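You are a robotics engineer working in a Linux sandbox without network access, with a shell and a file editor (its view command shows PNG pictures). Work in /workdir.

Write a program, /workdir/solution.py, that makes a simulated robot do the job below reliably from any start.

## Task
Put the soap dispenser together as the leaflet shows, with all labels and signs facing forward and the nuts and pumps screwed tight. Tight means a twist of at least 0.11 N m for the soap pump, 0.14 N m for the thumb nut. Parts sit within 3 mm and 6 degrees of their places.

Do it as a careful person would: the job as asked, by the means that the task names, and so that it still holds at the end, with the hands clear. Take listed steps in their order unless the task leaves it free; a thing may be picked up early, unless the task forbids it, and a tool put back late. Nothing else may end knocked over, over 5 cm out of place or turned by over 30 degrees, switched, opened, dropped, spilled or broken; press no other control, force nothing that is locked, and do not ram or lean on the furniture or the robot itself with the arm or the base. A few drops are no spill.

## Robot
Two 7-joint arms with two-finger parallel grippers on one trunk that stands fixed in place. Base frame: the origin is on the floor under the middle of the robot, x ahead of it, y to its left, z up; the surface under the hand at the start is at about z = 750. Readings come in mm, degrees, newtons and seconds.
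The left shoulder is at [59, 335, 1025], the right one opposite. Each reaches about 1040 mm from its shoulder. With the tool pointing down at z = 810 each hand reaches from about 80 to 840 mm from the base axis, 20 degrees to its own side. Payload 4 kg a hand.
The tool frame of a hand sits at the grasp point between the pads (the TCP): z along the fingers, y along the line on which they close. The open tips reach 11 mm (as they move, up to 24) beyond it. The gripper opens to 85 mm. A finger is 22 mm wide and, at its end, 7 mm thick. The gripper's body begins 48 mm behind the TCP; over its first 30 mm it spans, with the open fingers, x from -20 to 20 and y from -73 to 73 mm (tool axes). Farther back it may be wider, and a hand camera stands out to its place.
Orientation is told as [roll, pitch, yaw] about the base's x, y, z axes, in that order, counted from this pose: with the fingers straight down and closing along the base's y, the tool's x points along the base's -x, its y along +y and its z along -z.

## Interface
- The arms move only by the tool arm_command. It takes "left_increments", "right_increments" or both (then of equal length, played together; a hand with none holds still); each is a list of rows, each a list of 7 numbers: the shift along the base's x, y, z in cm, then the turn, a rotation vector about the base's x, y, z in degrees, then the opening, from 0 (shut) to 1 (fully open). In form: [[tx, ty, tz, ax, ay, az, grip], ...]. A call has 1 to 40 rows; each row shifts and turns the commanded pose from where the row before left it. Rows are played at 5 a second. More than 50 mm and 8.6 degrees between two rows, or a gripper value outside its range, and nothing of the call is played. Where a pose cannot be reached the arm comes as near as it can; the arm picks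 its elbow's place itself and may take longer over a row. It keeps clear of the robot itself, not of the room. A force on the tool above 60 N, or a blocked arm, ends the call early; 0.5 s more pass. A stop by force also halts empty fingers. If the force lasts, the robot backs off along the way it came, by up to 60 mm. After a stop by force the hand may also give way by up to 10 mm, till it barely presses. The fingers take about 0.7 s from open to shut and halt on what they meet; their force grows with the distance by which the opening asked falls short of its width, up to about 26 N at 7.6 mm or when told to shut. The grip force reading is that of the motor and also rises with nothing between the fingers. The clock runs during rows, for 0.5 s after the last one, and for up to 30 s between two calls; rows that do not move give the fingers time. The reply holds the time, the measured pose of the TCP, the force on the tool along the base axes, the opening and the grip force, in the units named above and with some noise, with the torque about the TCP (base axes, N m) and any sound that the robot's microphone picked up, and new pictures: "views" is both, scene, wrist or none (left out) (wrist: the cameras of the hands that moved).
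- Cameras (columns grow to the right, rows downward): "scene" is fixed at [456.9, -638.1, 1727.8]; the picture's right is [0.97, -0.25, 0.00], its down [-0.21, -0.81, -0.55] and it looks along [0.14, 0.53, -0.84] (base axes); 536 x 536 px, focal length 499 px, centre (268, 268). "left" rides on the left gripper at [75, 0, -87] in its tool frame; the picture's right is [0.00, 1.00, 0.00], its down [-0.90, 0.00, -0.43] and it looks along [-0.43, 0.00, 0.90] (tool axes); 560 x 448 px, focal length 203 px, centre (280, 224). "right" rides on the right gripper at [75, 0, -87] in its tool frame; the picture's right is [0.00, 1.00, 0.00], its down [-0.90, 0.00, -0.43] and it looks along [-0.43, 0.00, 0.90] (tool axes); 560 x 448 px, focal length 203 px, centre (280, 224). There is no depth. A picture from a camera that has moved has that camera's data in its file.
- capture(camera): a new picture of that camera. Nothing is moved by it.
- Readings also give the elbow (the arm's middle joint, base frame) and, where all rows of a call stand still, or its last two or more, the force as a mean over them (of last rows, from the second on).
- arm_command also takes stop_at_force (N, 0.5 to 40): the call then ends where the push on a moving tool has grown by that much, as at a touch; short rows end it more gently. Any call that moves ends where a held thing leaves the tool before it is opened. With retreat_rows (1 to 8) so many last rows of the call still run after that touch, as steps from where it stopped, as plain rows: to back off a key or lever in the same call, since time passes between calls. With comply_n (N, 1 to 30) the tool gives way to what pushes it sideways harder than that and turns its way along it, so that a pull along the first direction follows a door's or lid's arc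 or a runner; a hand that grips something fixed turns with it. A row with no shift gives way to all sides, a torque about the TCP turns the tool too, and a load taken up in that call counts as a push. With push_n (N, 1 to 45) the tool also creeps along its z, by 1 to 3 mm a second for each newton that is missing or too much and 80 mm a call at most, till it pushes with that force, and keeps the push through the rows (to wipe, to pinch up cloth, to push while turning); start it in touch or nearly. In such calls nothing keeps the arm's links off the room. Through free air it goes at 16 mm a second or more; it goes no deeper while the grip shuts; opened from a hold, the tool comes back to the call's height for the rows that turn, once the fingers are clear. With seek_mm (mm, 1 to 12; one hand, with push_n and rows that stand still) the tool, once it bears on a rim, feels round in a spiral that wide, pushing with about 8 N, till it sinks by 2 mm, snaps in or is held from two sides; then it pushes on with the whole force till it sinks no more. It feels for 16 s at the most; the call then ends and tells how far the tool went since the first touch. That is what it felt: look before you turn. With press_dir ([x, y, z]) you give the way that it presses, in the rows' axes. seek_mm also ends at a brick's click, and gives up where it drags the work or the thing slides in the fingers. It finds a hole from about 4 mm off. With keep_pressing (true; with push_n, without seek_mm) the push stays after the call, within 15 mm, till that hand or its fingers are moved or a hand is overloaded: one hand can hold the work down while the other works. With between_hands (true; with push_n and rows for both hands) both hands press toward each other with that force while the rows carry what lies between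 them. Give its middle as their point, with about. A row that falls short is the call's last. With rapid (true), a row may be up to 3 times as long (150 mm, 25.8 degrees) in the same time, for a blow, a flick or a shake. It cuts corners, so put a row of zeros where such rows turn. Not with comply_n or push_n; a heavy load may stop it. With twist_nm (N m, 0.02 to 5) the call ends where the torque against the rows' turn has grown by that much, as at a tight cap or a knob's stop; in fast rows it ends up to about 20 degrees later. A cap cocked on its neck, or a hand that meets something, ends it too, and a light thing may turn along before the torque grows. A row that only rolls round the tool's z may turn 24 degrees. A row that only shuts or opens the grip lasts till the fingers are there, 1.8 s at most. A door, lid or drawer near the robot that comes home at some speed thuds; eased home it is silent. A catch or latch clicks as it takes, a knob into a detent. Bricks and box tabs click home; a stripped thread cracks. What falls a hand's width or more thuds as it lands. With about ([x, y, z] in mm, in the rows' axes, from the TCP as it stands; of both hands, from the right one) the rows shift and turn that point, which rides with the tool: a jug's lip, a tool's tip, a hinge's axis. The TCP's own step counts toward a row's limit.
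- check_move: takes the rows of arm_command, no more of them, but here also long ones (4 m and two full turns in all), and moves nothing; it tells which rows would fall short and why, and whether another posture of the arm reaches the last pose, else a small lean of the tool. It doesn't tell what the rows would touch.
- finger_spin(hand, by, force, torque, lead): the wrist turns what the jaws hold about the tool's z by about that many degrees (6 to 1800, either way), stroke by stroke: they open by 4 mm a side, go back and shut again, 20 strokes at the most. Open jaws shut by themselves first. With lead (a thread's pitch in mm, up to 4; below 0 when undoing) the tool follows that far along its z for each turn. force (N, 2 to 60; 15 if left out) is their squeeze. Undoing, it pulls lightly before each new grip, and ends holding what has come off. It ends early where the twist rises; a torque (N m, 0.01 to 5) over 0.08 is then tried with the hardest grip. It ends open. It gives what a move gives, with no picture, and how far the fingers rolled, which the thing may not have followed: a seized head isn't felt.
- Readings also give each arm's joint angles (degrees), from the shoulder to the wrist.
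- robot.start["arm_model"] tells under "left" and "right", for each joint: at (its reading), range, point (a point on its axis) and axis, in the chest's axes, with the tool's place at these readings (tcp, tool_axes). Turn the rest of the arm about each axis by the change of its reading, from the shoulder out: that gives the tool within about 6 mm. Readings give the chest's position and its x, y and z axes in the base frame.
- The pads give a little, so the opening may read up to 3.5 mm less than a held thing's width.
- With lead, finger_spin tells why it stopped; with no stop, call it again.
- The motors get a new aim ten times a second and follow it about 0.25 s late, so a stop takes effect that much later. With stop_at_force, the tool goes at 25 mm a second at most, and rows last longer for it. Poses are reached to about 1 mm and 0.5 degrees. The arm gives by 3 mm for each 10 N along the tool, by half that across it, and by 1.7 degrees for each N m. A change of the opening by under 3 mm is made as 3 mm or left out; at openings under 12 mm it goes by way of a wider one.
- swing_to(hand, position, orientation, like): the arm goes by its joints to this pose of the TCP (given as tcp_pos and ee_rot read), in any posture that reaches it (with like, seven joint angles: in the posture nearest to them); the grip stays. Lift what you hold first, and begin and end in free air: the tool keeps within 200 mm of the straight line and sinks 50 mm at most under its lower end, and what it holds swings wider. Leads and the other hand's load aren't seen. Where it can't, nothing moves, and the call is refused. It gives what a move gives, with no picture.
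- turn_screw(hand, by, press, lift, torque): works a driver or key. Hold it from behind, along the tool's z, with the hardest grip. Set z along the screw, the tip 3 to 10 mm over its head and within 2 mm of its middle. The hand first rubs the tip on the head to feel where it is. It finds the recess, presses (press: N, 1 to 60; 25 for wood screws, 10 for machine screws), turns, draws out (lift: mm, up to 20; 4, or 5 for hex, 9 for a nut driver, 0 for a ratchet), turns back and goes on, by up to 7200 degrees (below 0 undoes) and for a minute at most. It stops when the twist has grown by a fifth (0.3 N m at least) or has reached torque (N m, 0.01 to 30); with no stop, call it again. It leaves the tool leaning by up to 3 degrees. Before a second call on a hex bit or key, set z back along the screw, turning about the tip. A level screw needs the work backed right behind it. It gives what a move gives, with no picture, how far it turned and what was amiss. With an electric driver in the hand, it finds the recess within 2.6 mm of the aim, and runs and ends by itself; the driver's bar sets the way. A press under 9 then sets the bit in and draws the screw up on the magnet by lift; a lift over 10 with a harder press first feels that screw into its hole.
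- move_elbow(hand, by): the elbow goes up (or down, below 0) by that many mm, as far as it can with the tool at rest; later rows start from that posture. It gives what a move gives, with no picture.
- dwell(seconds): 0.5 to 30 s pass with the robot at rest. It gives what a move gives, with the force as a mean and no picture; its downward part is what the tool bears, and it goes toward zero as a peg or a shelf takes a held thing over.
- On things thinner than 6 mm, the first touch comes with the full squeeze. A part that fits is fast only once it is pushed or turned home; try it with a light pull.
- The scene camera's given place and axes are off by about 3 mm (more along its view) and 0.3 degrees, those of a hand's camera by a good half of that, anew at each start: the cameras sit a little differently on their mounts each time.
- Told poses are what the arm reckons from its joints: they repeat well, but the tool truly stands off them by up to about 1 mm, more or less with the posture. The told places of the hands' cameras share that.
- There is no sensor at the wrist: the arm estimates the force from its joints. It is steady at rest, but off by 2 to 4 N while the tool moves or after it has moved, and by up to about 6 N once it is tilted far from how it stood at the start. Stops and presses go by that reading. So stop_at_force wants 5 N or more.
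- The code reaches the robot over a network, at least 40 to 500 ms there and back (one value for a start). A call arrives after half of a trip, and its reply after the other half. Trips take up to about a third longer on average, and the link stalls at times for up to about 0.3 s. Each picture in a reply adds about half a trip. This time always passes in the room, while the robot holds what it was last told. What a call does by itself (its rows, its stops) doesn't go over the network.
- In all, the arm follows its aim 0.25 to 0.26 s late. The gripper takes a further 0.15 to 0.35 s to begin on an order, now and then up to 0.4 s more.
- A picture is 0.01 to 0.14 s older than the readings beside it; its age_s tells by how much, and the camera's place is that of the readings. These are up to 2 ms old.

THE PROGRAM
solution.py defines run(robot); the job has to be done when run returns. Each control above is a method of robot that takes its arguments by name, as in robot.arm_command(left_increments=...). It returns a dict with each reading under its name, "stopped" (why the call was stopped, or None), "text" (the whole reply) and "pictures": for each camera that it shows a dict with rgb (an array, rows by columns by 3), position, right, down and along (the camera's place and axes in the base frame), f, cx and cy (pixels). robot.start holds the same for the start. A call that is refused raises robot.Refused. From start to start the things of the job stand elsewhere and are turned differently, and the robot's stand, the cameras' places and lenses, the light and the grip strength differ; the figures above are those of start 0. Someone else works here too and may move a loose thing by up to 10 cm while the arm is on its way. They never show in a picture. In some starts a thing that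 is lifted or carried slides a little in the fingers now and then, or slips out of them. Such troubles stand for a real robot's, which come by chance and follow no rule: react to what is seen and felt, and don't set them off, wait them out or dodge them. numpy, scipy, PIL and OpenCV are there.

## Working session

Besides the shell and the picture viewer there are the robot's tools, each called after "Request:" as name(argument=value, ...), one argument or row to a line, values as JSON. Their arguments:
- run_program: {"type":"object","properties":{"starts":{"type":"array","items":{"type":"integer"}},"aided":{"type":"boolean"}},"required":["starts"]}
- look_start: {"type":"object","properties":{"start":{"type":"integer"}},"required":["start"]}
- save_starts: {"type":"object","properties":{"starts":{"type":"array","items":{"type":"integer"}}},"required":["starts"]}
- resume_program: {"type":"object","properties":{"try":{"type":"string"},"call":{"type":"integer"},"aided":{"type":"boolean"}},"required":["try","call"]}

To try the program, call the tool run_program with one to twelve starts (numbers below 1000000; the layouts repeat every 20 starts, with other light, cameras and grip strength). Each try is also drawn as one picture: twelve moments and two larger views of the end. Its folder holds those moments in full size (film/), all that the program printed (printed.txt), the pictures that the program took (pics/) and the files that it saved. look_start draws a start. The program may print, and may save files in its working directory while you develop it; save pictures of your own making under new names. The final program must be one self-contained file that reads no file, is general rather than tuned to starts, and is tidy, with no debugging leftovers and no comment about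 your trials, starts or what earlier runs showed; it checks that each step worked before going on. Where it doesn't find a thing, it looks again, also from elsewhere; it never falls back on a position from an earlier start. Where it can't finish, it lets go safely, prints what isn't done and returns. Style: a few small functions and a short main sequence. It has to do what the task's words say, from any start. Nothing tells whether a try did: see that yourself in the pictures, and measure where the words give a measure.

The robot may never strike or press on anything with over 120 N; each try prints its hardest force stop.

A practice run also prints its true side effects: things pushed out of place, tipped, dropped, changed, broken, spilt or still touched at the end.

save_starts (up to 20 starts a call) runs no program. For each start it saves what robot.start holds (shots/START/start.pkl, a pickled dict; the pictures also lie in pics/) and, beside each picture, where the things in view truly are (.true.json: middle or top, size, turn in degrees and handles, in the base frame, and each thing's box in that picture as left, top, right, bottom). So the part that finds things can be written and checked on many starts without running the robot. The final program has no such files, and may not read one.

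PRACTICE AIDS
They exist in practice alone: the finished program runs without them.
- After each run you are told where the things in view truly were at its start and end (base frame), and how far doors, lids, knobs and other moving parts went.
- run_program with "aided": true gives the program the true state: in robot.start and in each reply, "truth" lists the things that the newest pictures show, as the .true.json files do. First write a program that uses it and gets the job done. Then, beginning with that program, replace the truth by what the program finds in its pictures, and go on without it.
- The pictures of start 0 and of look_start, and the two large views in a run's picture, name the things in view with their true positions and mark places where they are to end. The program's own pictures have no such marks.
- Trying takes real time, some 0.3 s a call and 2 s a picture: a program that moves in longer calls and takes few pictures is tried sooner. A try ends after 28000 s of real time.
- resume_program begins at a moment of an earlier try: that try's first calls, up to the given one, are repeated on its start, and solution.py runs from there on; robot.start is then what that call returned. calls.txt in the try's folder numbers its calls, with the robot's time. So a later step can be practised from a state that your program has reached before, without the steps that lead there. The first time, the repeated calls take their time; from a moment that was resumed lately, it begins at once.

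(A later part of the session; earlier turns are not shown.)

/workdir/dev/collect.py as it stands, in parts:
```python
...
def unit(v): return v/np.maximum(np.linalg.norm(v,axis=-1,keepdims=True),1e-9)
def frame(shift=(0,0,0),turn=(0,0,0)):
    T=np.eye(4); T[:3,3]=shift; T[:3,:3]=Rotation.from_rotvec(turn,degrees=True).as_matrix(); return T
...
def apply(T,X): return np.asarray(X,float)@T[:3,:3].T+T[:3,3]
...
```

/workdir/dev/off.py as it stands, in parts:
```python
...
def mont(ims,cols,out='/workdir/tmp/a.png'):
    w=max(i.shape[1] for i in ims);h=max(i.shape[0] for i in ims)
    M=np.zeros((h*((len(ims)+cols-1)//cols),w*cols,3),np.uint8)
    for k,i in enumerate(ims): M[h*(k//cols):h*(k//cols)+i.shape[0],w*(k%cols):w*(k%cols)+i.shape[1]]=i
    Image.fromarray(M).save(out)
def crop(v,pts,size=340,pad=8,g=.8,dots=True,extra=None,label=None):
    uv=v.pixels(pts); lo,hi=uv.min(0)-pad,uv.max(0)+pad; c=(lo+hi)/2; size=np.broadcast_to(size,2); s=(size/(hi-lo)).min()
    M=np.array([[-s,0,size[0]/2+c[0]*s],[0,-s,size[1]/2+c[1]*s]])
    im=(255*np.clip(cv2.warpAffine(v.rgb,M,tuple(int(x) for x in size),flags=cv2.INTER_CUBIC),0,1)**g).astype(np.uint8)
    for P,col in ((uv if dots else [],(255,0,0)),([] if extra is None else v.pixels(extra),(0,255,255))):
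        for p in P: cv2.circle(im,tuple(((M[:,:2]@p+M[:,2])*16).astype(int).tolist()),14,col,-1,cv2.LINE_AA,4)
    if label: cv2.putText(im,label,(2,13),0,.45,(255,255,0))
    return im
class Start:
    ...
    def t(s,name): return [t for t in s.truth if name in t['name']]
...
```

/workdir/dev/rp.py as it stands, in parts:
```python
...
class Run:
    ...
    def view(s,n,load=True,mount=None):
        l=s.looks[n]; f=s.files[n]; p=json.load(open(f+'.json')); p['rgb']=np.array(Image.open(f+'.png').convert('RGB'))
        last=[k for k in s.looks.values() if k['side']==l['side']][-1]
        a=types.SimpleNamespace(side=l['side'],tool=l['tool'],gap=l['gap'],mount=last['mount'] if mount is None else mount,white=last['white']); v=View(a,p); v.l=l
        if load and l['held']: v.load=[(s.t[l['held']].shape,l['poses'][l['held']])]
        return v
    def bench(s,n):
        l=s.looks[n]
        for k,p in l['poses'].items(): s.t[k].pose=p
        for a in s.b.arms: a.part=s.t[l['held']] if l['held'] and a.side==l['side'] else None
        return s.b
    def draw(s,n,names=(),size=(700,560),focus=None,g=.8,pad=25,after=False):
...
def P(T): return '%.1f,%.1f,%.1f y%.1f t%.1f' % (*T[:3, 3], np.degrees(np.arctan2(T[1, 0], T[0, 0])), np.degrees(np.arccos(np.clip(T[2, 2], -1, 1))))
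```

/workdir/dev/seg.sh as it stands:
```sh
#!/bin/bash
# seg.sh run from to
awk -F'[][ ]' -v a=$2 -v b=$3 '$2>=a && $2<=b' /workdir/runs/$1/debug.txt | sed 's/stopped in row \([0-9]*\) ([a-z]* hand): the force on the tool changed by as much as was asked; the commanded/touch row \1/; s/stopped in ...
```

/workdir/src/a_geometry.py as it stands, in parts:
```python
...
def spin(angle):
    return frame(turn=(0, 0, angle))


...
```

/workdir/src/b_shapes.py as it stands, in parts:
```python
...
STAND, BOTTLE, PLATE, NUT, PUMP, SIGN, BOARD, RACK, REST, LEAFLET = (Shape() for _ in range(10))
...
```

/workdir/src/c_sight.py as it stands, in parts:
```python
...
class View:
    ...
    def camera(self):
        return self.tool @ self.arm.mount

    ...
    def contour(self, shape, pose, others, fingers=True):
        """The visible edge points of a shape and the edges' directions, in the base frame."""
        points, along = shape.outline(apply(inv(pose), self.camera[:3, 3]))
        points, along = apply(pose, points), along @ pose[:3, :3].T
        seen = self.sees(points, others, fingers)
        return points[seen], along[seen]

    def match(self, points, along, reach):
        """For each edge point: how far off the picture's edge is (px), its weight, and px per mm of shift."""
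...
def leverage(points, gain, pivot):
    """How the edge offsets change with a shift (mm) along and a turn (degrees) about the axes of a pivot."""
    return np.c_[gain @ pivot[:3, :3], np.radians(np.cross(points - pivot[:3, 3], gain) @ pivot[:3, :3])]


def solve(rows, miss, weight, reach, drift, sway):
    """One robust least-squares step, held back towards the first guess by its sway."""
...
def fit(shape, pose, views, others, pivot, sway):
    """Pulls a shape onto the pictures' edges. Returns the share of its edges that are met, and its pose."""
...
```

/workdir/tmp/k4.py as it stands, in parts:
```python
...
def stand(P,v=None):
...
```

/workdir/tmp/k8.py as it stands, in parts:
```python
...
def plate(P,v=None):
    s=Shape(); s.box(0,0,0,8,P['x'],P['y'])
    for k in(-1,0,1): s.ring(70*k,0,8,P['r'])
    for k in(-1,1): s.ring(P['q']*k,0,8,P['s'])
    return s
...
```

```bash
cd /workdir; grep -n "=====" runs/020_start7/debug.txt; sed -n 47,135p runs/020_start7/debug.txt | grep -v "unwind\|     ->" | sed 's/stopped in row \([0-9]*\) ([a-z]* hand): the force on the tool changed by as much as was asked; the commanded/touch row \1/' | cut -c1-180
```

```text
47:[30 76s] ===== shampoo refill
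389:[510 1334s] ===== done shampoo refill None
[30 76s] ===== shampoo refill
[32 114s]  look l 482.2,229.9,975.3 lean -0,-0 yaw -103 roll 88/98
[34 121s]  look l 424.3,134.5,974.7 lean -0,-0 yaw 38 roll -95/-107
[34 121s]   find refill board 2 v True q 0.75/0.75 n1 404.7,270.1,749.5 y-90.0 t0.0 ERR [-0.3  0.1 -0.5] y0 T0 0.1s
[34 121s]   find shampoo refill 2 v True q 0.77/0.77 n1 470.8,169.9,757.7 y-168.1 t0.0 ERR [-0.2 -0.1  0.2] y1 T0 0.1s
[34 121s]   orient shampoo refill True 76/4 77/-4 76/0 77/0 470.8,169.9,757.7 y-168.1 t0.0 ERR [-0.2 -0.1  0.2] y1 T0
[34 121s] IN_PLACE shampoo refill False [ 295.1 -102.1   -2.6] [-0.   0.  96.3]
[34 121s] PLAN shampoo refill left grip [ -0.    0.  133.2  -0.   -0.  -15. ] to stand -70.0,16.0,12.0 y0.0 t0.0 rolls 28 -40 0.7s
[37 130s]  look l 472.0,171.7,973.1 lean 0,-0 yaw 177 roll 23/26
[37 130s]   find shampoo refill 1 v True q 0.70/0.70 n1 470.8,170.1,757.2 y-167.6 t0.0 ERR [-0.2  0.1 -0.3] y1 T0 0.1s
[40 135s]  look l 470.8,170.3,929.2 lean 0,-0 yaw 177 roll 24/27
[40 135s]   find shampoo refill 2 v True q 0.69/0.69 n1 470.8,170.2,757.6 y-167.6 t0.0 ERR [-0.2  0.2  0.1] y1 T0 0.1s
[43 141s]  picked shampoo refill l 470.6,169.7,918.3 lean -0,0 yaw 177 roll 24/27 gap 23.2
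[46 147s]  look l 397.9,-134.1,1082.5 lean -0,0 yaw 81 roll -34/-42 hold change [0.5 1.2 0.1] [-0.5  0.3 -2.4] ERR [-0.9 -0.1 -0.9] y3 T0
[46 147s]   find stand 1 v True q 0.68/0.68 n1 405.8,-62.5,748.2 y95.9 t0.0 ERR [-0.2  0.5 -1.3] y-0 T0 0.1s
[49 157s]  look l 397.7,-133.9,921.6 lean -0,-1 yaw 78 roll -30/-42 hold change [ 3.1  1.4 -0.3] [-0.6  1.2  0.1] ERR [-1.2 -1.5 -0.6] y3 T1
[49 157s]   find stand 2 v True q 0.70/0.70 n1 406.4,-62.1,748.0 y95.8 t0.0 ERR [ 0.4  0.8 -1.5] y-0 T0 0.1s
[50 160s]    > arm_command l touch row 9 p [397.0, -135.7, 911.9] F [-0.3, -2.1, -0.1] [0.21, 0.22, -0.02] gap 23.2
[53 163s]  look l 397.5,-134.5,1082.3 lean 1,-1 yaw 79 roll -36/-43 hold change [-3.4 -1.   0.1] [ 0.4 -1.4 -0.2] ERR [-0.8  0.1 -1. ] y3 T2
[53 163s]   find stand 1 v True q 0.71/0.71 n1 407.3,-62.4,747.8 y95.4 t0.0 ERR [ 1.4  0.6 -1.7] y-1 T0 0.1s
[56 174s]  look l 398.3,-134.3,922.2 lean -0,-1 yaw 78 roll -31/-42 hold change [ 3.5  1.1 -0.3] [-0.4  1.5  4.2] ERR [-1.2 -1.8  0.1] y-1 T1
[56 174s]   find stand 2 v True q 0.72/0.72 n1 407.2,-62.1,747.6 y95.5 t0.0 ERR [ 1.2  0.9 -1.9] y-0 T0 0.1s
[57 176s]    > arm_command l touch row 7 p [397.5, -133.9, 915.8] F [1.6, -1.2, -2.3] [0.29, 0.39, -0.12] gap 23.2
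[60 179s]  look l 398.4,-133.7,1082.6 lean 1,-1 yaw 82 roll -33/-40 hold change [-1.2 -0.3 -0.2] [ 0.2 -0.6  0.2] ERR [-1.6 -1.1 -0.2] y-2 T2
[60 179s]   find stand 1 v True q 0.67/0.67 n1 406.8,-62.3,747.5 y95.6 t0.0 ERR [ 0.9  0.7 -2. ] y-0 T0 0.1s
[63 190s]  look l 399.3,-133.4,921.6 lean 1,-1 yaw 83 roll -27/-37 hold change [ 4.9  1.6 -0. ] [-0.7  2.3  1.1] ERR [-1.9 -3.5 -0.3] y-2 T1
[63 190s]   find stand 2 v True q 0.69/0.69 n1 406.7,-61.8,747.4 y95.8 t0.0 ERR [ 0.8  1.2 -2.1] y-0 T0 0.1s
[64 192s]    > arm_command l touch row 7 p [398.4, -133.1, 916.2] F [1.7, 0.0, -1.3] [-0.01, 0.27, -0.14] gap 23.2
[67 196s]  look l 398.7,-133.9,1083.0 lean 3,-2 yaw 84 roll -32/-38 hold change [-0.4 -0.3  0.3] [0.1 0.1 1.1] ERR [-2.1 -3.2 -0.2] y-3 T4
[67 196s]   find stand 1 v True q 0.66/0.66 n1 407.7,-62.1,747.3 y95.2 t0.0 ERR [ 1.8  0.9 -2.2] y-1 T0 0.1s
[70 206s]  look l 398.6,-134.3,922.0 lean 3,-2 yaw 84 roll -25/-34 hold change [ 0.1  0.5 -0.7] [-0.2 -0.4 -0.5] ERR [-2.6 -3.2 -0.6] y-3 T4
[70 206s]   find stand 2 v True q 0.69/0.69 n1 407.0,-61.8,747.3 y95.5 t0.0 ERR [ 1.1  1.1 -2.2] y-0 T0 0.1s
[71 208s]    > arm_command l touch row 7 p [398.7, -133.4, 916.0] F [0.7, 0.6, 0.7] [-0.1, 0.16, -0.08] gap 23.2
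[71 208s] TROUBLE it does not go in @ put<install<run<run<<module><_run_code<_run_module_as_main
[75 224s]    > arm_command l touch row 6 p [469.8, 170.8, 891.8] F [0.1, -0.3, -0.6] [0.03, 0.0, -0.03] gap 23.2
[75 224s]  let go l 469.8,170.8,891.8 lean 2,3 yaw -180 roll 29/31 225.6,-85.2,12.4 y96.4 t0.1
[80 232s]  look l 483.8,229.7,974.2 lean 0,-0 yaw -102 roll 89/99
[82 239s]  look l 422.9,135.0,973.3 lean 0,0 yaw 38 roll -96/-106
[82 239s]   find shampoo refill 2 v True q 0.76/0.76 n1 464.1,173.6,757.6 y-165.8 t0.1 ERR [0.2 0.4 0.1] y0 T0 0.1s
[82 239s]   orient shampoo refill True 77/4 76/-4 77/0 77/0 464.1,173.5,757.5 y-165.7 t0.1 ERR [0.2 0.4 0. ] y0 T0
[82 239s] IN_PLACE shampoo refill False [298.8 -95.5  -1.8] [-0.1 -0.  98.7]
[82 239s] PLAN shampoo refill left grip [ -0.    0.  133.2  -0.   -0.  -15. ] to stand -70.0,16.0,12.0 y0.0 t0.0 rolls 30 -40 0.7s
[85 248s]  look l 464.0,173.0,970.1 lean 0,0 yaw 179 roll 24/28
[85 248s]   find shampoo refill 1 v True q 0.76/0.76 n1 464.7,172.0,757.3 y-166.0 t0.9 ERR [ 0.1 -0.1 -0.2] y0 T0 0.1s
[88 253s]  look l 463.7,174.2,929.3 lean -1,-0 yaw 179 roll 24/29
[88 253s]   find shampoo refill 2 v True q 0.69/0.69 n1 464.5,172.1,756.9 y-165.5 t0.9 ERR [-0.1 -0.1 -0.6] y1 T0 0.1s
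[91 259s]  picked shampoo refill l 463.8,174.4,918.4 lean -1,-1 yaw 180 roll 25/29 gap 23.2
[94 265s]  look l 398.4,-132.4,1082.5 lean -0,0 yaw 81 roll -36/-42 hold change [ 0.4  0.7 -0.6] [-0.2  0.2 -3.6] ERR [-0.2  0.2 -0.4] y5 T0
[94 265s]   find stand 1 v True q 0.66/0.66 n1 406.3,-62.2,747.2 y95.8 t0.0 ERR [ 0.4  0.8 -2.3] y-0 T0 0.1s
[97 275s]  look l 397.9,-132.7,920.9 lean -0,-0 yaw 77 roll -34/-43 hold change [ 3.2  1.4 -0.5] [-0.6  1.2  0.5] ERR [-1.6 -1.7 -0.5] y3 T1
[97 275s]   find stand 2 v True q 0.70/0.70 n1 406.3,-62.0,747.1 y95.8 t0.0 ERR [ 0.4  1.  -2.4] y-0 T0 0.1s
[98 278s]    > arm_command l touch row 8 p [397.8, -133.6, 914.1] F [0.9, -0.1, -0.9] [0.1, 0.12, -0.16] gap 23.2
[101 281s]  look l 398.5,-131.4,1082.8 lean 1,-1 yaw 78 roll -38/-44 hold change [-2.1 -1.   0.1] [ 0.4 -0.7  0.2] ERR [-0.1 -0.1 -0.6] y3 T1
[101 281s]   find stand 1 v True q 0.71/0.71 n1 407.1,-61.9,746.9 y95.4 t0.0 ERR [ 1.2  1.  -2.6] y-1 T0 0.1s
[104 291s]  look l 397.5,-133.2,921.3 lean 1,-1 yaw 78 roll -34/-42 hold change [ 1.1  0.4 -0. ] [-0.2  0.4 -2.3] ERR [-1.  -0.8 -1.1] y5 T1
[104 291s]   find stand 2 v True q 0.73/0.73 n1 407.0,-61.9,746.8 y95.6 t0.1 ERR [ 1.1  1.1 -2.7] y-0 T0 0.1s
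[105 294s]    > arm_command l touch row 8 p [397.4, -133.6, 912.5] F [0.0, -0.6, -0.3] [-0.13, 0.03, 0.04] gap 23.2
[108 298s]  look l 399.1,-132.5,1081.5 lean 1,-1 yaw 75 roll -41/-47 hold change [-1.1 -0.3  0.1] [ 0.1 -0.4  1.8] ERR [-0.5  0.5 -1. ] y4 T2
[108 298s]   find stand 1 v True q 0.74/0.74 n1 407.2,-62.0,746.7 y95.4 t0.1 ERR [ 1.2  1.  -2.8] y-1 T0 0.1s
[111 308s]  look l 398.5,-132.8,920.9 lean 1,-1 yaw 77 roll -35/-43 hold change [ 0.2  0.  -0.1] [-0.   0.   1.1] ERR [-0.3  0.5 -0.5] y2 T1
[111 308s]   find stand 2 v True q 0.74/0.74 n1 407.0,-61.8,746.6 y95.6 t0.1 ERR [ 1.   1.2 -2.9] y-0 T0 0.1s
[112 310s]    > arm_command l touch row 9 p [397.9, -133.5, 911.0] F [0.1, -1.6, -0.4] [0.15, 0.41, -0.03] gap 23.2
[115 314s]  look l 398.5,-132.1,1081.7 lean 1,-1 yaw 78 roll -38/-44 hold change [ 0.1  0.1 -0. ] [-0.1  0.1 -0.1] ERR [-0.8 -0.  -0.7] y3 T1
[115 314s]   find stand 1 v True q 0.74/0.74 n1 407.2,-62.3,746.4 y95.4 t0.1 ERR [ 1.2  0.7 -3.1] y-1 T0 0.1s
[118 324s]  look l 398.6,-132.8,920.6 lean 1,-1 yaw 78 roll -34/-41 hold change [ 0.3  0.2 -0. ] [-0.1  0.1  0.7] ERR [-0.7 -0.3 -0.7] y2 T2
[118 324s]   find stand 2 v True q 0.72/0.72 n1 407.1,-62.0,746.4 y95.6 t0.1 ERR [ 1.1  1.  -3.1] y-0 T0 0.1s
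[119 329s]    > arm_command l touch row 17  [397.7, -132.7, 893.4] F [-1.4, -0.5, -1.3] [0.3, 0.15, -0.07] gap 23.2
[119 329s] TROUBLE it does not go in @ put<install<run<run<<module><_run_code<_run_module_as_main
[123 345s]    > arm_command l touch row 6 p [464.2, 173.5, 889.2] F [1.6, -0.9, -1.7] [0.06, 0.19, -0.15] gap 23.2
[123 345s]  let go l 464.2,173.5,889.2 lean 1,0 yaw 178 roll 22/29 228.4,-81.2,10.9 y99.0 t0.7
[128 353s]  look l 477.8,232.2,975.3 lean -0,0 yaw -103 roll 85/98
[130 360s]  look l 415.8,137.7,975.7 lean 0,-0 yaw 37 roll -101/-106
[130 360s]   find shampoo refill 2 v True q 0.72/0.72 n1 466.3,174.7,757.6 y-165.3 t0.6 ERR [ 0.5 -0.2  0.1] y1 T0 0.1s
[130 360s]   orient shampoo refill True 72/4 72/-4 72/0 72/0 466.3,174.7,757.6 y-165.3 t0.6 ERR [ 0.5 -0.2  0.1] y1 T0
[130 360s] IN_PLACE shampoo refill False [299.8 -97.8  -0.8] [-0.3  0.7 99.2]
[130 360s] PLAN shampoo refill left grip [ -0.    0.  133.2  -0.   -0.  -15. ] to stand -70.0,16.0,12.0 y0.0 t0.0 rolls 31 -40 0.7s
[133 368s]  look l 463.0,175.6,972.8 lean -0,-0 yaw 180 roll 22/28
[133 368s]   find shampoo refill 1 v True q 0.67/0.67 n1 466.2,174.3,756.8 y-165.0 t0.6 ERR [ 0.5 -0.5 -0.7] y1 T0 0.1s
[136 374s]  look l 464.9,175.0,929.0 lean -0,-1 yaw 180 roll 22/29
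[136 374s]   find shampoo refill 2 v True q 0.67/0.67 n1 466.0,174.4,756.4 y-165.1 t0.6 ERR [ 0.3 -0.4 -1.1] y1 T0 0.1s
[139 380s]  picked shampoo refill l 464.4,174.9,918.1 lean -0,-1 yaw 180 roll 22/30 gap 23.2
[142 386s]  look l 398.4,-132.9,1083.0 lean -0,0 yaw 80 roll -38/-42 hold change [ 0.5  0.3 -0.8] [-0.2  0.1 -3.3] ERR [-0.4 -0.3 -0.8] y4 T0
[142 386s]   find stand 1 v True q 0.68/0.68 n1 406.6,-61.9,746.3 y95.8 t0.1 ERR [ 0.6  1.  -3.2] y-0 T0 0.1s
[145 396s]  look l 398.3,-132.2,921.4 lean -0,0 yaw 77 roll -37/-44 hold change [ 2.9  1.3 -0.3] [-0.6  1.1  0.5] ERR [-1.3 -1.  -0.1] y3 T1
[145 396s]   find stand 2 v True q 0.72/0.72 n1 406.5,-61.7,746.2 y95.8 t0.1 ERR [ 0.5  1.3 -3.3] y-0 T0 0.1s
[146 398s]    > arm_command l touch row 8 p [397.9, -132.2, 914.8] F [2.2, 1.0, -1.6] [-0.05, 0.42, 0.0] gap 23.2
[149 402s]  look l 398.5,-132.1,1082.9 lean 1,-1 yaw 78 roll -40/-44 hold change [-3.9 -0.1  0.3] [-0.  -1.6 -0.9] ERR [-1.1 -0.6 -0.9] y5 T3
[149 402s]   find stand 1 v True q 0.74/0.74 n1 407.0,-61.9,746.1 y95.4 t0.1 ERR [ 1.1  1.1 -3.4] y-1 T0 0.1s
[152 412s]  look l 397.9,-133.1,921.8 lean -1,-1 yaw 77 roll -37/-43 hold change [-0.4  0.2 -0.3] [-0.2 -0.3  1.7] ERR [-1.1 -0.2 -0.7] y3 T1
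```

```bash
cd /workdir; cat > tmp/t1.py <<'E'
import sys; sys.path.insert(0,'/workdir/dev')
from rp import *
R=Run('020_start7')
ims=[R.draw(n,['shampoo refill','stand']) for n in (46,49)]
R2=Run('020_start1')
print([ (n,l['held']) for n,l in R2.looks.items() if l['held']][:30])
ims+=[R.draw(n,['shampoo refill','stand'],focus='shampoo refill') for n in (46,49)]
mont(ims,2)
E
OMP_NUM_THREADS=1 python3 tmp/t1.py
```

```text
[(46, 'shampoo refill'), (49, 'shampoo refill'), (85, 'conditioner refill'), (88, 'conditioner refill'), (122, 'body wash refill'), (125, 'body wash refill'), (161, 'lock plate'), (164, 'lock plate'), (169, 'lock plate'), (172, 'lock plate'), (177, 'lock plate'), (180, 'lock plate'), (185, 'lock plate'), (188, 'lock plate'), (213, 'left thumb nut'), (216, 'left thumb nut'), (457, 'right thumb nut'), (460, 'right thumb nut'), (464, 'right thumb nut'), (467, 'right thumb nut'), (471, 'right thumb nut'), (474, 'right thumb nut'), (478, 'right thumb nut'), (481, 'right thumb nut'), (504, 'right thumb nut'), (507, 'right thumb nut'), (511, 'right thumb nut'), (514, 'right thumb nut'), (518, 'right thumb nut'), (521, 'right thumb nut')]
```

View /workdir/tmp/a.png

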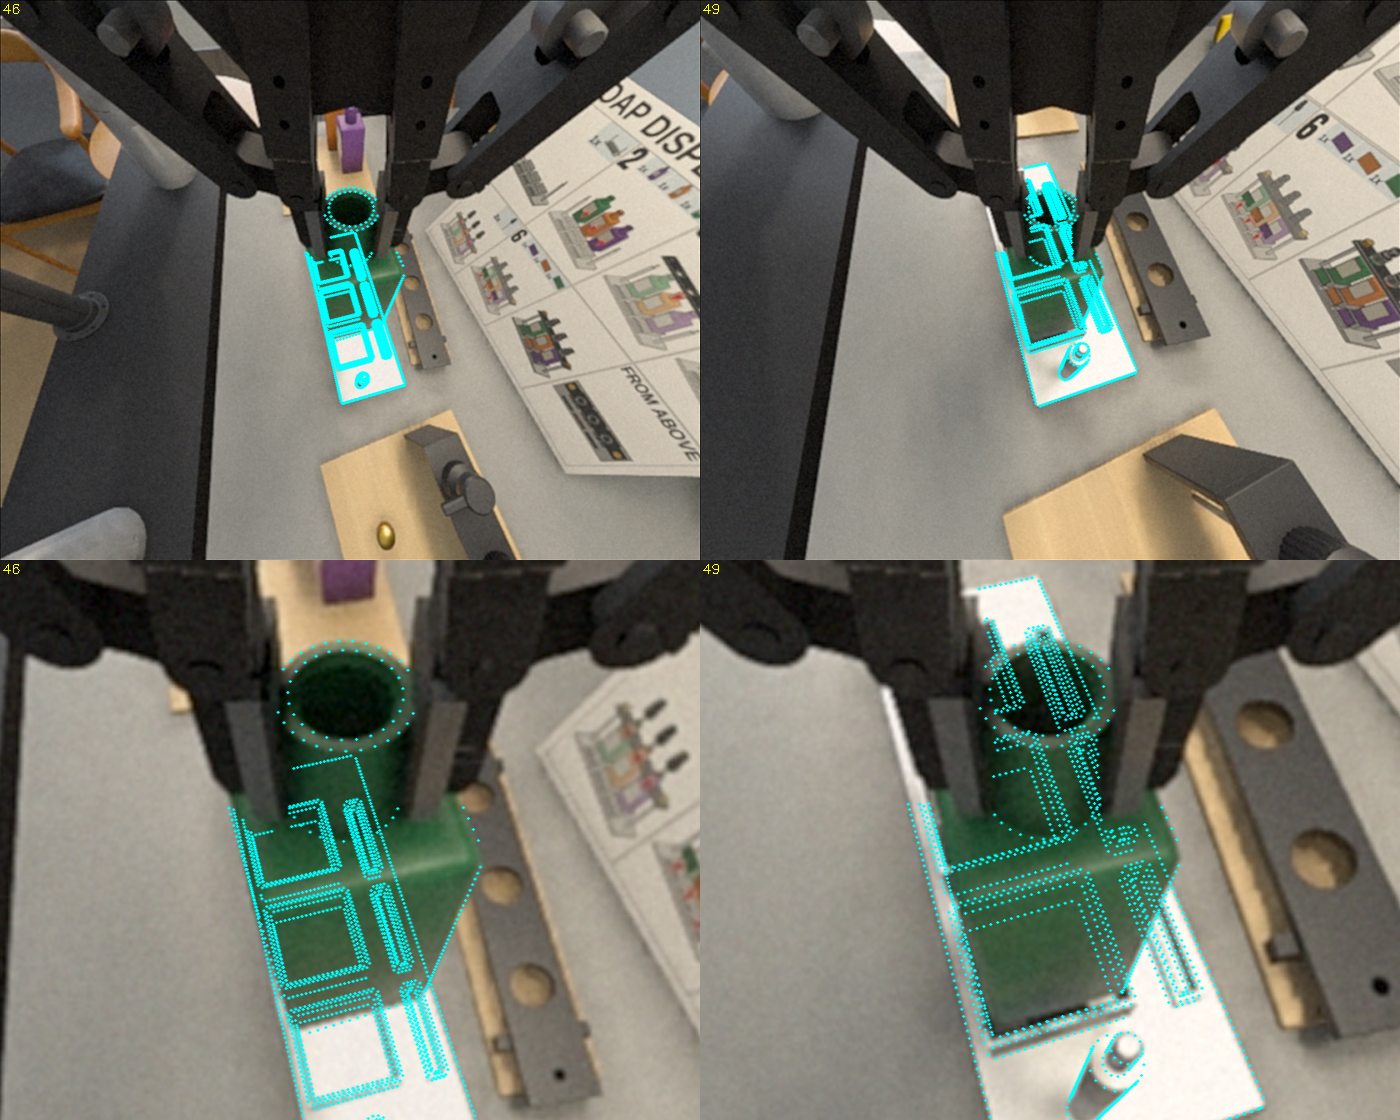

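```bash
cd /workdir; dev/seg.sh 020_start1 155 216 170 | head -70; echo ...; dev/seg.sh 020_start1 440 490 170
```

```text
[155 435s]  look r 599.9,-82.7,810.4 lean 0,0 yaw -83 roll 72/66
[155 435s]   find lock plate 2 v True q 0.88/0.88 n1 599.7,-83.0,769.5 y96.9 t0.0 ERR [-0.3 -0.  -0.5] y180 T0 0.1s
[158 441s]  picked lock plate r 599.9,-82.7,824.7 lean 0,0 yaw -83 roll 72/66 gap 44.0
[161 445s]  look r 549.8,-113.5,970.3 lean 0,-0 yaw -88 roll 67/62 hold change [-0.4 -0.   0.6] [-0.   0.2 -0. ] ERR [-0.1 -0.5 -0.8] y180 T0
[161 445s]   find stand 1 v True q 0.75/0.75 n1 470.4,-116.7,749.4 y91.9 t0.1 ERR [ 0.4  0.2 -0.1] y-0 T0 0.1s
[164 451s]  look r 359.5,-119.3,924.5 lean -0,-0 yaw -88 roll 55/47 hold change [-0.  -0.1  0.2] [ 0.1 -0.6 -0.1] ERR [-0.6 -0.3 -1.9] y-180 T0
[164 451s]   find stand 2 v True q 0.73/0.73 n1 470.3,-117.0,749.4 y91.8 t0.1 ERR [ 0.3 -0.  -0.1] y-0 T0 0.1s
[166 462s]    > r touch row 10 [453.5, -116.4, 904.0] F [-0.7, 1.2, 1.8] [-0.3, 0.07, -0.07] gap 44.0
[169 466s]  look r 548.6,-113.9,971.9 lean 1,-0 yaw -88 roll 67/62 hold change [ 0.9  0.1 -0.8] [-0.  -0.6  0.1] ERR [-0.3  0.3 -0.7] y179 T1
[169 466s]   find stand 1 v True q 0.73/0.73 n1 470.3,-116.8,749.4 y91.9 t0.1 ERR [ 0.3  0.1 -0.1] y-0 T0 0.1s
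[172 472s]  look r 358.9,-120.5,924.3 lean 1,-0 yaw -88 roll 57/48 hold change [-1.  -0.1  0.7] [ 0.  -0.5 -0.2] ERR [-0.1 -0.1 -1. ] y-180 T0
[172 472s]   find stand 2 v True q 0.73/0.73 n1 470.5,-116.8,749.5 y91.9 t0.1 ERR [0.4 0.1 0. ] y-0 T0 0.1s
[174 483s]    > r touch row 5  [452.3, -116.6, 916.8] F [-0.3, 2.6, 2.9] [-0.47, 0.08, 0.14] gap 44.0
[177 486s]  look r 549.4,-114.3,971.4 lean 2,0 yaw -88 roll 68/64 hold change [ 0.6  0.1 -0.5] [-0.   0.6  0.1] ERR [-0.7 -0.1 -0.4] y-180 T1
[177 486s]   find stand 1 v True q 0.79/0.79 n1 470.2,-116.8,749.5 y91.9 t0.1 ERR [ 0.2  0.1 -0. ] y-0 T0 0.1s
[180 492s]  look r 359.4,-120.7,926.0 lean 1,0 yaw -88 roll 56/49 hold change [-0.6 -0.1  0.5] [ 0.  -0.6 -0.2] ERR [ 0.2 -0.3 -1.4] y-180 T0
[180 492s]   find stand 2 v True q 0.74/0.74 n1 470.2,-117.1,749.3 y91.8 t0.1 ERR [ 0.2 -0.2 -0.2] y-0 T0 0.1s
[182 503s]    > r touch row 6  [453.3, -116.6, 917.0] F [0.9, 1.7, -0.2] [-0.44, 0.3, -0.01] gap 44.0
[185 507s]  look r 549.4,-114.7,971.5 lean 2,0 yaw -88 roll 68/64 hold change [ 0.7  0.1 -0.6] [-0.1  0.5  0.1] ERR [ 0.3 -0.4 -1.3] y180 T1
[185 507s]   find stand 1 v True q 0.76/0.76 n1 470.7,-116.7,749.3 y92.0 t0.1 ERR [ 0.7  0.2 -0.2] y-0 T0 0.1s
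[188 513s]  look r 359.4,-121.1,924.8 lean 2,1 yaw -88 roll 57/51 hold change [-0.7 -0.1  0.5] [ 0.  -0.7 -0.2] ERR [-0.8 -0.5 -1.5] y-180 T1
[188 513s]   find stand 2 v True q 0.73/0.73 n1 470.5,-117.0,749.3 y91.8 t0.1 ERR [ 0.4 -0.1 -0.2] y-0 T0 0.1s
[190 526s]    > r touch row 16 [455.1, -117.4, 889.3] F [-1.8, 1.6, 3.4] [-0.39, -0.04, 0.11] gap 44.0
[190 526s]  let go r 455.1,-117.4,889.3 lean 2,0 yaw -88 roll 63/57 -0.1,15.5,118.7 y0.1 t0.2
[195 536s]  look r 473.4,-174.1,973.7 lean -0,-0 yaw 108 roll -81/-101
[197 544s]  look r 403.6,-83.8,972.3 lean 0,1 yaw -32 roll 105/105
[197 544s]   find stand 2 v True q 0.65/0.65 n1 470.4,-116.9,749.2 y92.3 t0.1 ERR [ 0.4  0.  -0.3] y0 T0 0.1s
[197 544s]   find lock plate 2 v True q 0.86/0.86 n1 454.8,-116.5,867.0 y91.8 t0.2 ERR [-0.2  0.5 -1. ] y180 T0 0.1s
[197 544s] IN_PLACE lock plate True [ 1.1 -0.4 -0.2] [ 0.2  0.  -0.5]
[197 544s] ===== done lock plate True
[197 544s] ===== left thumb nut
[199 552s]  look r 390.3,-535.3,975.6 lean 0,-0 yaw 65 roll -69/-91
[201 560s]  look r 401.6,-423.4,975.8 lean 0,-0 yaw -75 roll 120/111
[201 560s]   find pump board 2 v True q 0.83/0.83 n1 501.1,-409.1,749.4 y-98.7 t0.0 ERR [ 0.1 -0.1 -0.6] y0 T0 0.1s
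[201 560s]   find left thumb nut 2 v True q 0.90/0.90 n1 416.8,-482.2,758.1 y0.4 t0.0 ERR [-0.2 -0.2  0.1] y-130 T0 0.1s
[201 560s]   orient left thumb nut True 90/0 90/0 85/-8 66/-2 61/-3 55/-0 55/0 61/-2 67/-3 66/-2 72/0 69/0 78/0 58/0 69/-0 416.8,-482.2,758.2 y0.0 t0.0 ERR [-0.2 -0.2  0.
[201 560s] IN_PLACE left thumb nut False [-238.    52.  -116.5] [ -0.    0.1 -92.2]
[201 560s] PLAN left thumb nut right grip [  0.   -0.   26.8   0.    0.  135. ] to stand -125.0,16.0,133.0 y-45.0 t0.0 rolls -38 -20 2.3s
[204 571s]  look r 417.6,-481.5,973.0 lean -0,0 yaw 134 roll -14/-31
[204 571s]   find left thumb nut 1 v True q 0.83/0.83 n1 417.0,-482.0,758.2 y0.2 t0.0 ERR [0.  0.  0.2] y-130 T0 0.0s
[207 581s]  look r 417.7,-481.1,808.5 lean -0,0 yaw 135 roll -4/-37
[207 581s]   find left thumb nut 2 v True q 0.86/0.86 n1 417.0,-482.1,759.0 y0.1 t0.0 ERR [-0.  -0.1  1. ] y-130 T0 0.1s
[210 586s]  picked left thumb nut r 417.5,-481.6,791.5 lean -0,0 yaw 135 roll -3/-39 gap 22.1
[213 591s]  look r 460.2,-241.6,974.2 lean 0,-0 yaw -179 roll -8/-19 hold change [ 0.1 -0.   0.1] [ 0.  -0.1  0. ] ERR [ 0.2 -0.5  0.6] y-129 T0
[213 591s]   find stand 1 v True q 0.68/0.68 n1 470.9,-116.5,749.3 y91.9 t0.1 ERR [ 0.9  0.4 -0.2] y-0 T0 0.1s
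[216 596s]  look r 458.5,-242.9,916.2 lean -0,-0 yaw -178 roll -7/-21 hold change [-0.   0.1  0. ] [-0.  -0.1 -0. ] ERR [ 0.5 -0.1  0.6] y-129 T0
[216 596s]   find stand 2 v True q 0.71/0.71 n1 470.7,-116.6,749.5 y91.9 t0.1 ERR [0.7 0.3 0. ] y-0 T0 0.2s
...
[441 1065s]  look r 415.5,-199.0,974.6 lean -0,-0 yaw -47 roll 94/104
[441 1065s]   find stand 2 v True q 0.74/0.74 n1 469.8,-117.4,749.2 y91.6 t0.1 ERR [ 0.7 -0.6 -0.3] y-0 T0 0.1s
[441 1065s]   find left thumb nut 2 v True q 0.79/0.79 n1 457.1,-243.0,875.8 y-0.3 t0.1 ERR [ 0.1 -0.  -0.2] y-174 T0 0.1s
[441 1065s]   orient left thumb nut True 79/0 79/0 72/-4 56/-5 64/-7 49/2 49/-4 51/0 45/-5 54/-7 54/-6 53/-1 52/0 50/0 48/0 457.1,-243.0,875.8 y-0.6 t0.0 ERR [ 0.1 -0.  -
[441 1065s] IN_PLACE left thumb nut True [0.1 0.1 0.9] [ -0.1   0.1 -92.2]
[441 1065s] ===== done left thumb nut True
[441 1065s] ===== right thumb nut
[443 1074s]  look r 549.6,-576.5,974.9 lean 0,-0 yaw 59 roll -87/-100
[445 1081s]  look r 571.4,-467.1,974.3 lean -0,0 yaw -81 roll 97/107
[445 1081s]   find pump board 2 v True q 0.87/0.87 n1 500.8,-408.7,749.6 y-98.7 t0.0 ERR [-0.2  0.3 -0.4] y0 T0 0.0s
[445 1081s]   find right thumb nut 2 v True q 0.85/0.85 n1 581.3,-524.2,757.1 y-0.5 t0.0 ERR [-0.7 -0.2 -0.9] y-60 T0 0.1s
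[445 1081s]   orient right thumb nut True 88/0 87/0 82/-8 69/-2 62/-2 51/0 51/1 64/-2 66/-3 66/-1 67/0 66/0 71/0 60/0 68/-1 581.3,-523.8,758.1 y-1.2 t0.0 ERR [-0.7  0.2  
[445 1081s] IN_PLACE right thumb nut False [-534.3 -116.4 -116.4] [ -0.1   0.1 -92.7]
[445 1081s] PLAN right thumb nut right grip [  3.   -5.2  30.5  13.    7.5 120. ] to stand 125.0,16.0,133.0 y90.0 t0.0 rolls -37 59 2.3s
[448 1092s]  look r 582.3,-531.0,973.8 lean 13,7 yaw 119 roll -36/-39
[448 1092s]   find right thumb nut 1 v True q 0.78/0.78 n1 581.6,-523.5,758.2 y-1.0 t0.0 ERR [-0.4  0.5  0.2] y-61 T0 0.0s
[451 1102s]  look r 584.2,-528.3,810.2 lean 13,7 yaw 119 roll -32/-37
[451 1102s]   find right thumb nut 2 v True q 0.83/0.83 n1 581.7,-523.9,759.4 y-0.8 t0.0 ERR [-0.3  0.1  1.4] y-61 T0 0.0s
[454 1107s]  picked right thumb nut r 584.9,-528.6,795.0 lean 13,7 yaw 119 roll -32/-37 gap 21.6
[457 1116s]  look r 447.4,11.2,978.4 lean -13,-8 yaw -59 roll 51/62 hold change [ 0.7 -0.   0.1] [0.  0.7 0. ] ERR [-0.   0.9  0.3] y-61 T0
[457 1116s]   find stand 1 v True q 0.69/0.69 n1 471.0,-119.1,749.1 y91.7 t0.1 ERR [ 2.  -2.2 -0.4] y-0 T0 0.1s
[460 1121s]  look r 448.9,9.1,920.3 lean -13,-8 yaw -58 roll 48/60 hold change [-0.   0.   0.1] [-0. -0.  0.] ERR [-0.4  0.6  0.2] y-61 T0
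[460 1121s]   find stand 2 v True q 0.68/0.68 n1 470.7,-119.2,748.8 y91.5 t0.1 ERR [ 1.6 -2.3 -0.7] y-1 T0 0.1s
[461 1124s]    > r touch row 6  [448.7, 9.3, 914.7] F [-1.0, 0.6, 3.7] [-0.18, 0.25, 0.39] gap 21.6
[464 1127s]  look r 449.1,9.3,978.8 lean -14,-8 yaw -59 roll 51/62 hold change [-0.1  0.   0.1] [-0.   0.1 -0. ] ERR [0.1 0.6 0.7] y-61 T1
[464 1127s]   find stand 1 v True q 0.70/0.70 n1 470.5,-119.3,748.7 y91.4 t0.1 ERR [ 1.5 -2.4 -0.8] y-1 T0 0.1s
[467 1132s]  look r 449.4,9.5,920.6 lean -14,-8 yaw -59 roll 48/59 hold change [-0.  0.  0.] [ 0.  -0.2 -0. ] ERR [-0.6  0.8  0.5] y-61 T1
[467 1132s]   find stand 2 v True q 0.67/0.67 n1 470.5,-119.4,748.5 y91.4 t0.1 ERR [ 1.5 -2.5 -1. ] y-1 T0 0.1s
[468 1135s]    > r touch row 8  [449.1, 9.6, 914.7] F [0.0, -0.1, -0.1] [-0.15, 0.3, 0.23] gap 21.6
[471 1138s]  look r 448.7,9.8,978.9 lean -13,-8 yaw -59 roll 52/62 hold change [-0.  -0.   0.1] [ 0.   0.1 -0. ] ERR [-0.4  0.1  0.7] y-61 T0
[471 1138s]   find stand 1 v True q 0.70/0.70 n1 470.7,-119.2,748.5 y91.5 t0.1 ERR [ 1.7 -2.3 -1. ] y-1 T0 0.1s
[474 1143s]  look r 447.9,9.3,920.6 lean -13,-8 yaw -59 roll 48/59 hold change [ 0. -0.  0.] [0.  0.1 0. ] ERR [-1.2  0.6  0.4] y-61 T0
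[474 1143s]   find stand 2 v True q 0.66/0.66 n1 470.2,-119.4,748.3 y91.3 t0.1 ERR [ 1.1 -2.5 -1.2] y-1 T0 0.1s
[475 1146s]    > r touch row 7  [447.9, 9.3, 914.8] F [-1.6, 1.8, 3.5] [-0.29, 0.44, 0.0] gap 21.6
[478 1149s]  look r 449.2,10.1,978.9 lean -14,-8 yaw -59 roll 52/61 hold change [-0.1  0.   0. ] [-0. -0.  0.] ERR [-0.8  0.2  0.7] y-61 T1
[478 1149s]   find stand 1 v True q 0.69/0.69 n1 471.1,-119.1,748.2 y91.8 t0.1 ERR [ 2.1 -2.2 -1.3] y-0 T0 0.1s
[481 1154s]  look r 448.3,10.2,920.0 lean -14,-9 yaw -58 roll 48/59 hold change [-0. -0.  0.] [ 0.   0.1 -0. ] ERR [-0.6  0.3  0.8] y-61 T1
[481 1154s]   find stand 2 v True q 0.66/0.66 n1 470.6,-119.3,748.0 y91.5 t0.1 ERR [ 1.6 -2.4 -1.5] y-0 T0 0.1s
[482 1157s]    > r touch row 7  [448.2, 10.3, 914.7] F [-0.7, 2.6, 2.6] [-0.36, 0.4, 0.16] gap 21.6
[482 1157s] TROUBLE it does not go in @ put<install<run<run<<module><_run_code<_run_module_as_main
[485 1173s]    > r touch row 40 [586.0, -529.8, 788.2] F [-0.8, 1.6, 1.9] [-0.39, 0.19, 0.15] gap 21.6
[485 1173s]  let go r 586.0,-529.8,788.2 lean 14,8 yaw 119 roll -30/-36 -408.3,-101.8,11.7 y-92.2 t0.2
[490 1181s]  look r 551.3,-575.9,974.2 lean -0,-0 yaw 58 roll -86/-101
```

```bash
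cd /workdir; cat > tmp/t1.py <<'E'
import sys; sys.path.insert(0,'/workdir/dev')
from rp import *
R=Run('020_start1')
ims=[R.draw(n,['stand'],focus='stand',after=True) for n in (457,460)]
ims+=[R.draw(n,[],focus='right thumb nut',pad=60) for n in (457,460)]
mont(ims,2)
E
OMP_NUM_THREADS=1 python3 tmp/t1.py
```

```text
(no output)
```

View /workdir/tmp/a.png

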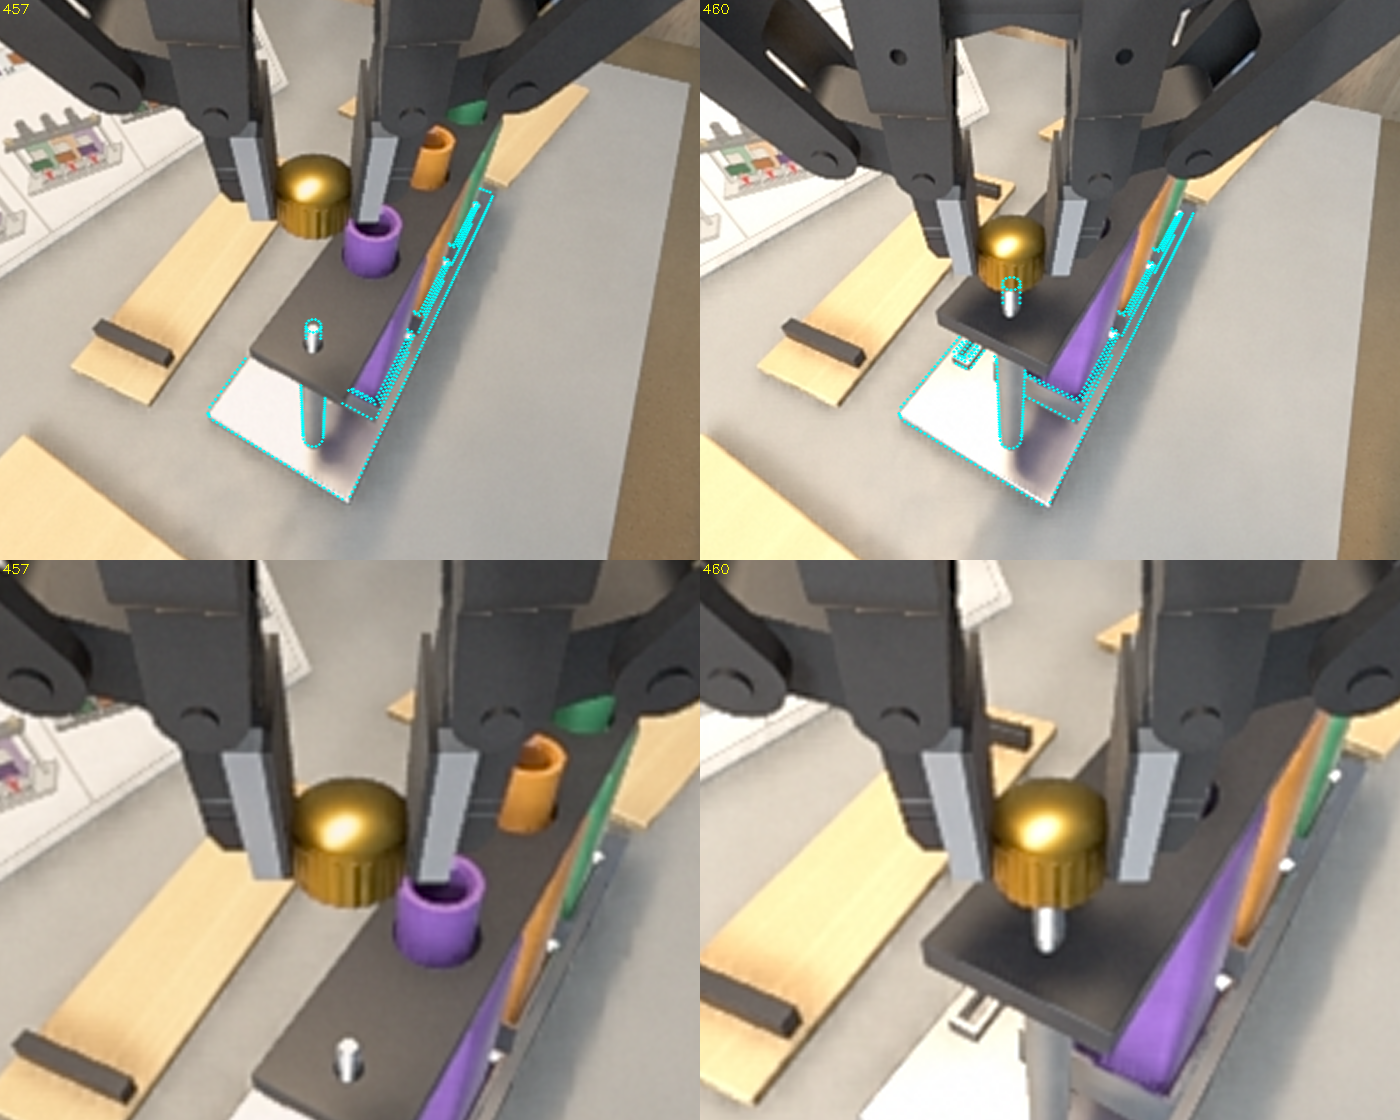

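```bash
cd /workdir; cat > tmp/t2.py <<'E'
import sys; sys.path.insert(0,'/workdir/dev')
from rp import *
# bundle: mount (6) + focal + k1 + stand pose per truth-epoch
def bundle(R,side,extra,nmax=10**9):
    L=[n for n,l in R.looks.items() if l['side']==side and l['poses']['stand'] is not None and n<nmax and any('stand' in t['name'] for t in l['truth'])]
    items=[]; stands={}
    for n in L:
        v=R.view(n); b=R.bench(n); t=[t for t in v.l['truth'] if 'stand' in t['name']][0]
        key=(tuple(t['centre']),t['yaw'],sum(p is not None and np.linalg.norm(p[:2,3]-v.l['poses']['stand'][:2,3])<130 for p in v.l['poses'].values()))
        if norm(v.camera[:2,3]-v.l['poses']['stand'][:2,3])>260: continue
        if key not in stands:
            s=v.l['poses']['stand']; stands[key]=frame((*s[:2,3],750))@spin(np.degrees(np.arctan2(s[1,0],s[0,0])))
        items.append((v,key,b.others(b.stand)))
    items=items[:60]
    keys=list(stands); m0=items[0][0].arm.mount; m=m0; f=np.zeros(2); N=8+3*len(keys)+1; drift=np.zeros(N); dz=0
    sway=np.array([2,2,2,.5,.5,.5,*(extra),*[3,3,2]*len(keys),1e-3])
    for v,_,_ in items:
        v.f0=v.focal
    def patch(v):
        def pixels(points):
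            local=apply(inv(v.camera),points); u=local[...,:2]/np.maximum(local[...,2:],1)
            return v.centre+v.f0*(1+f[0]/100)*u*(1+f[1]/100*np.minimum((u**2).sum(-1,keepdims=True),4))
        v.pixels=pixels
    for v,_,_ in items: patch(v)
    for reach in (3,2,1.5,1.5,1.5):
        F=[]
        for v,key,others in items:
            v.arm.mount=m
            for is_stand in (0,1):
                if not is_stand and v.l['held']: continue
                body=(STAND,stands[key],others) if is_stand else (v.fingers,v.tool,[])
                p,a=v.contour(*body,fingers=is_stand)
                if len(p)<4: continue
                miss,w,g=v.match(p,a,reach); rows=np.zeros((len(p),N)); rows[:,:6]=-leverage(p,g,v.camera)
                px=v.pixels(p); t=unit(v.pixels(p+.1*a)-px); nrm=t[:,::-1]*(1,-1); d=((px-v.centre)*nrm).sum(1)
                rows[:,6]=d/100; rows[:,7]=d/100*(((px-v.centre)/v.f0)**2).sum(1)
                if is_stand:
                    k=keys.index(key); rows[:,8+3*k:11+3*k]=leverage(p,g,stands[key])[:,[0,1,5]]
                F.append((rows,miss,w))
        rows,miss,w=map(np.concatenate,zip(*F)); step=solve(rows,miss,w,reach,drift,sway); drift+=step
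        m=m@frame(step[:3],step[3:6]); f+=step[6:8]
        for k,key in enumerate(keys): stands[key]=stands[key]@frame((*step[8+3*k:10+3*k],0),(0,0,step[10+3*k]))
    d=inv(m0)@m
    print(side,len(items),'dm',d[:3,3],Rotation.from_matrix(d[:3,:3]).as_rotvec(degrees=True),'f,k',f,'share %.3f'%((w*np.exp(-miss**2)).mean()),'stand err',np.mean([stands[k][:2,3]-k[0][:2] for k in keys],0))
    return m
for name in sys.argv[1:]:
    R=Run(name); print(name)
    for side in ('left','right'):
        for extra in ((1e-4,1e-4),(3,3)): bundle(R,side,extra)
E
OMP_NUM_THREADS=1 python3 tmp/t2.py 020_start1 020_start0 020_start7
```

```text
020_start1
left 16 dm [-0.29  0.25 -0.64] [-0.    0.09 -0.16] f,k [-0. -0.] share 0.809 stand err [0.77 0.07]
left 16 dm [-0.3  -0.03  0.15] [-0.06  0.09 -0.16] f,k [-0.32 -0.1 ] share 0.810 stand err [0.76 0.08]
right 60 dm [-0.16  0.05 -0.17] [-0.03  0.06 -0.03] f,k [-0.  0.] share 0.727 stand err [ 0.54 -0.07]
right 60 dm [-0.14 -0.18  0.79] [-0.1   0.05 -0.02] f,k [-0.66  0.04] share 0.730 stand err [ 0.57 -0.02]
020_start0
left 36 dm [ 0.03 -0.08 -0.1 ] [-0.04 -0.04 -0.05] f,k [-0.  0.] share 0.784 stand err [-0.88  0.85]
left 36 dm [ 0.01 -0.17  0.34] [-0.06 -0.03 -0.06] f,k [-0.27  0.05] share 0.786 stand err [-0.86  0.83]
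right 53 dm [ 0.07  0.15 -0.09] [ 0.04 -0.02  0.06] f,k [-0. -0.] share 0.643 stand err [-0.39  0.7 ]
right 53 dm [0.08 0.08 0.17] [ 0.02 -0.02  0.06] f,k [-0.16 -0.02] share 0.644 stand err [-0.4   0.72]
020_start7
left 60 dm [ 0.4   0.69 -1.83] [-0.02 -0.11  0.22] f,k [-0.  0.] share 0.686 stand err [0.73 0.41]
left 60 dm [0.83 0.04 0.05] [-0.2  -0.23  0.41] f,k [-1.17  0.23] share 0.698 stand err [0.54 0.41]
right 3 dm [1.3  1.65 1.98] [ 0.19 -0.07  0.1 ] f,k [-0.  0.] share 0.700 stand err [ 1.32 -0.05]
right 3 dm [1.29 1.96 1.27] [ 0.26 -0.07  0.11] f,k [-0.26  1.76] share 0.706 stand err [ 1.23 -0.11]
```

```bash
cd /workdir; cat > tmp/t1.py <<'E'
import sys; sys.path.insert(0,'/workdir/dev')
from rp import *
R=Run('020_start1'); b=R.bench(457); s=b.stand.pose; print(P(s))
s=frame((*s[:2,3],750))@spin(np.degrees(np.arctan2(s[1,0],s[0,0])))
ims=[]
for n in (457,460):
    v=R.view(n); b=R.bench(n); o=b.others(b.stand)
    q,p=fit(STAND,s,[v],o,frame(s[:3,3]),(6,6,.001,.001,.001,6)); print(n,q,P(p),apply(p,(125,16,135)),apply(s,(125,16,135)))
    pl=b.plate.pose; q,p2=fit(PLATE,pl,[v],b.others(b.plate),frame(pl[:3,3]),(6,6,.001,.001,.001,6)); print('   plate',q,P(p2),apply(p2,(125,0,0)),apply(p2,(-125,0,0)))
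    print([ (t['name'],t['centre'],t['yaw']) for t in v.l['truth'] if 'stand' in t['name'] or 'lock' in t['name']])
    F=apply(s,[(144,-50,0),(144,50,0),(90,-50,0),(90,50,0),(125,16,135)])
    ims.append(crop(v,F,(700,700),5,1.6,False,v.contour(STAND,s,o)[0]))
    ims.append(crop(v,F,(700,700),5,1.6,False,v.contour(STAND,p,o)[0]))
mont(ims,2)
E
OMP_NUM_THREADS=1 python3 tmp/t1.py
```

```text
469.8,-117.4,749.2 y91.6 t0.1
457 0.6847099253764254 470.9,-118.9,750.0 y91.7 t0.0 [451.17   5.59 885.  ] [450.33   7.07 885.  ]
   plate 0.7555635929292903 452.7,-117.3,867.0 y91.5 t0.3 [449.39   7.62 867.18] [ 456.03 -242.29  866.78]
[('dispenser stand', [469.0, -117.0, 817.0], 92.0), ('lock plate', [453.0, -117.0, 872.0], -88.0)]
460 0.6509605022406256 470.1,-118.9,750.0 y91.3 t0.0 [451.18   5.68 885.  ] [450.33   7.07 885.  ]
   plate 0.5996490969240831 453.5,-117.8,866.9 y91.7 t0.3 [449.86   7.16 867.1 ] [ 457.15 -242.74  866.7 ]
[('dispenser stand', [469.0, -117.0, 817.0], 92.0), ('lock plate', [453.0, -117.0, 872.0], -88.0)]
```

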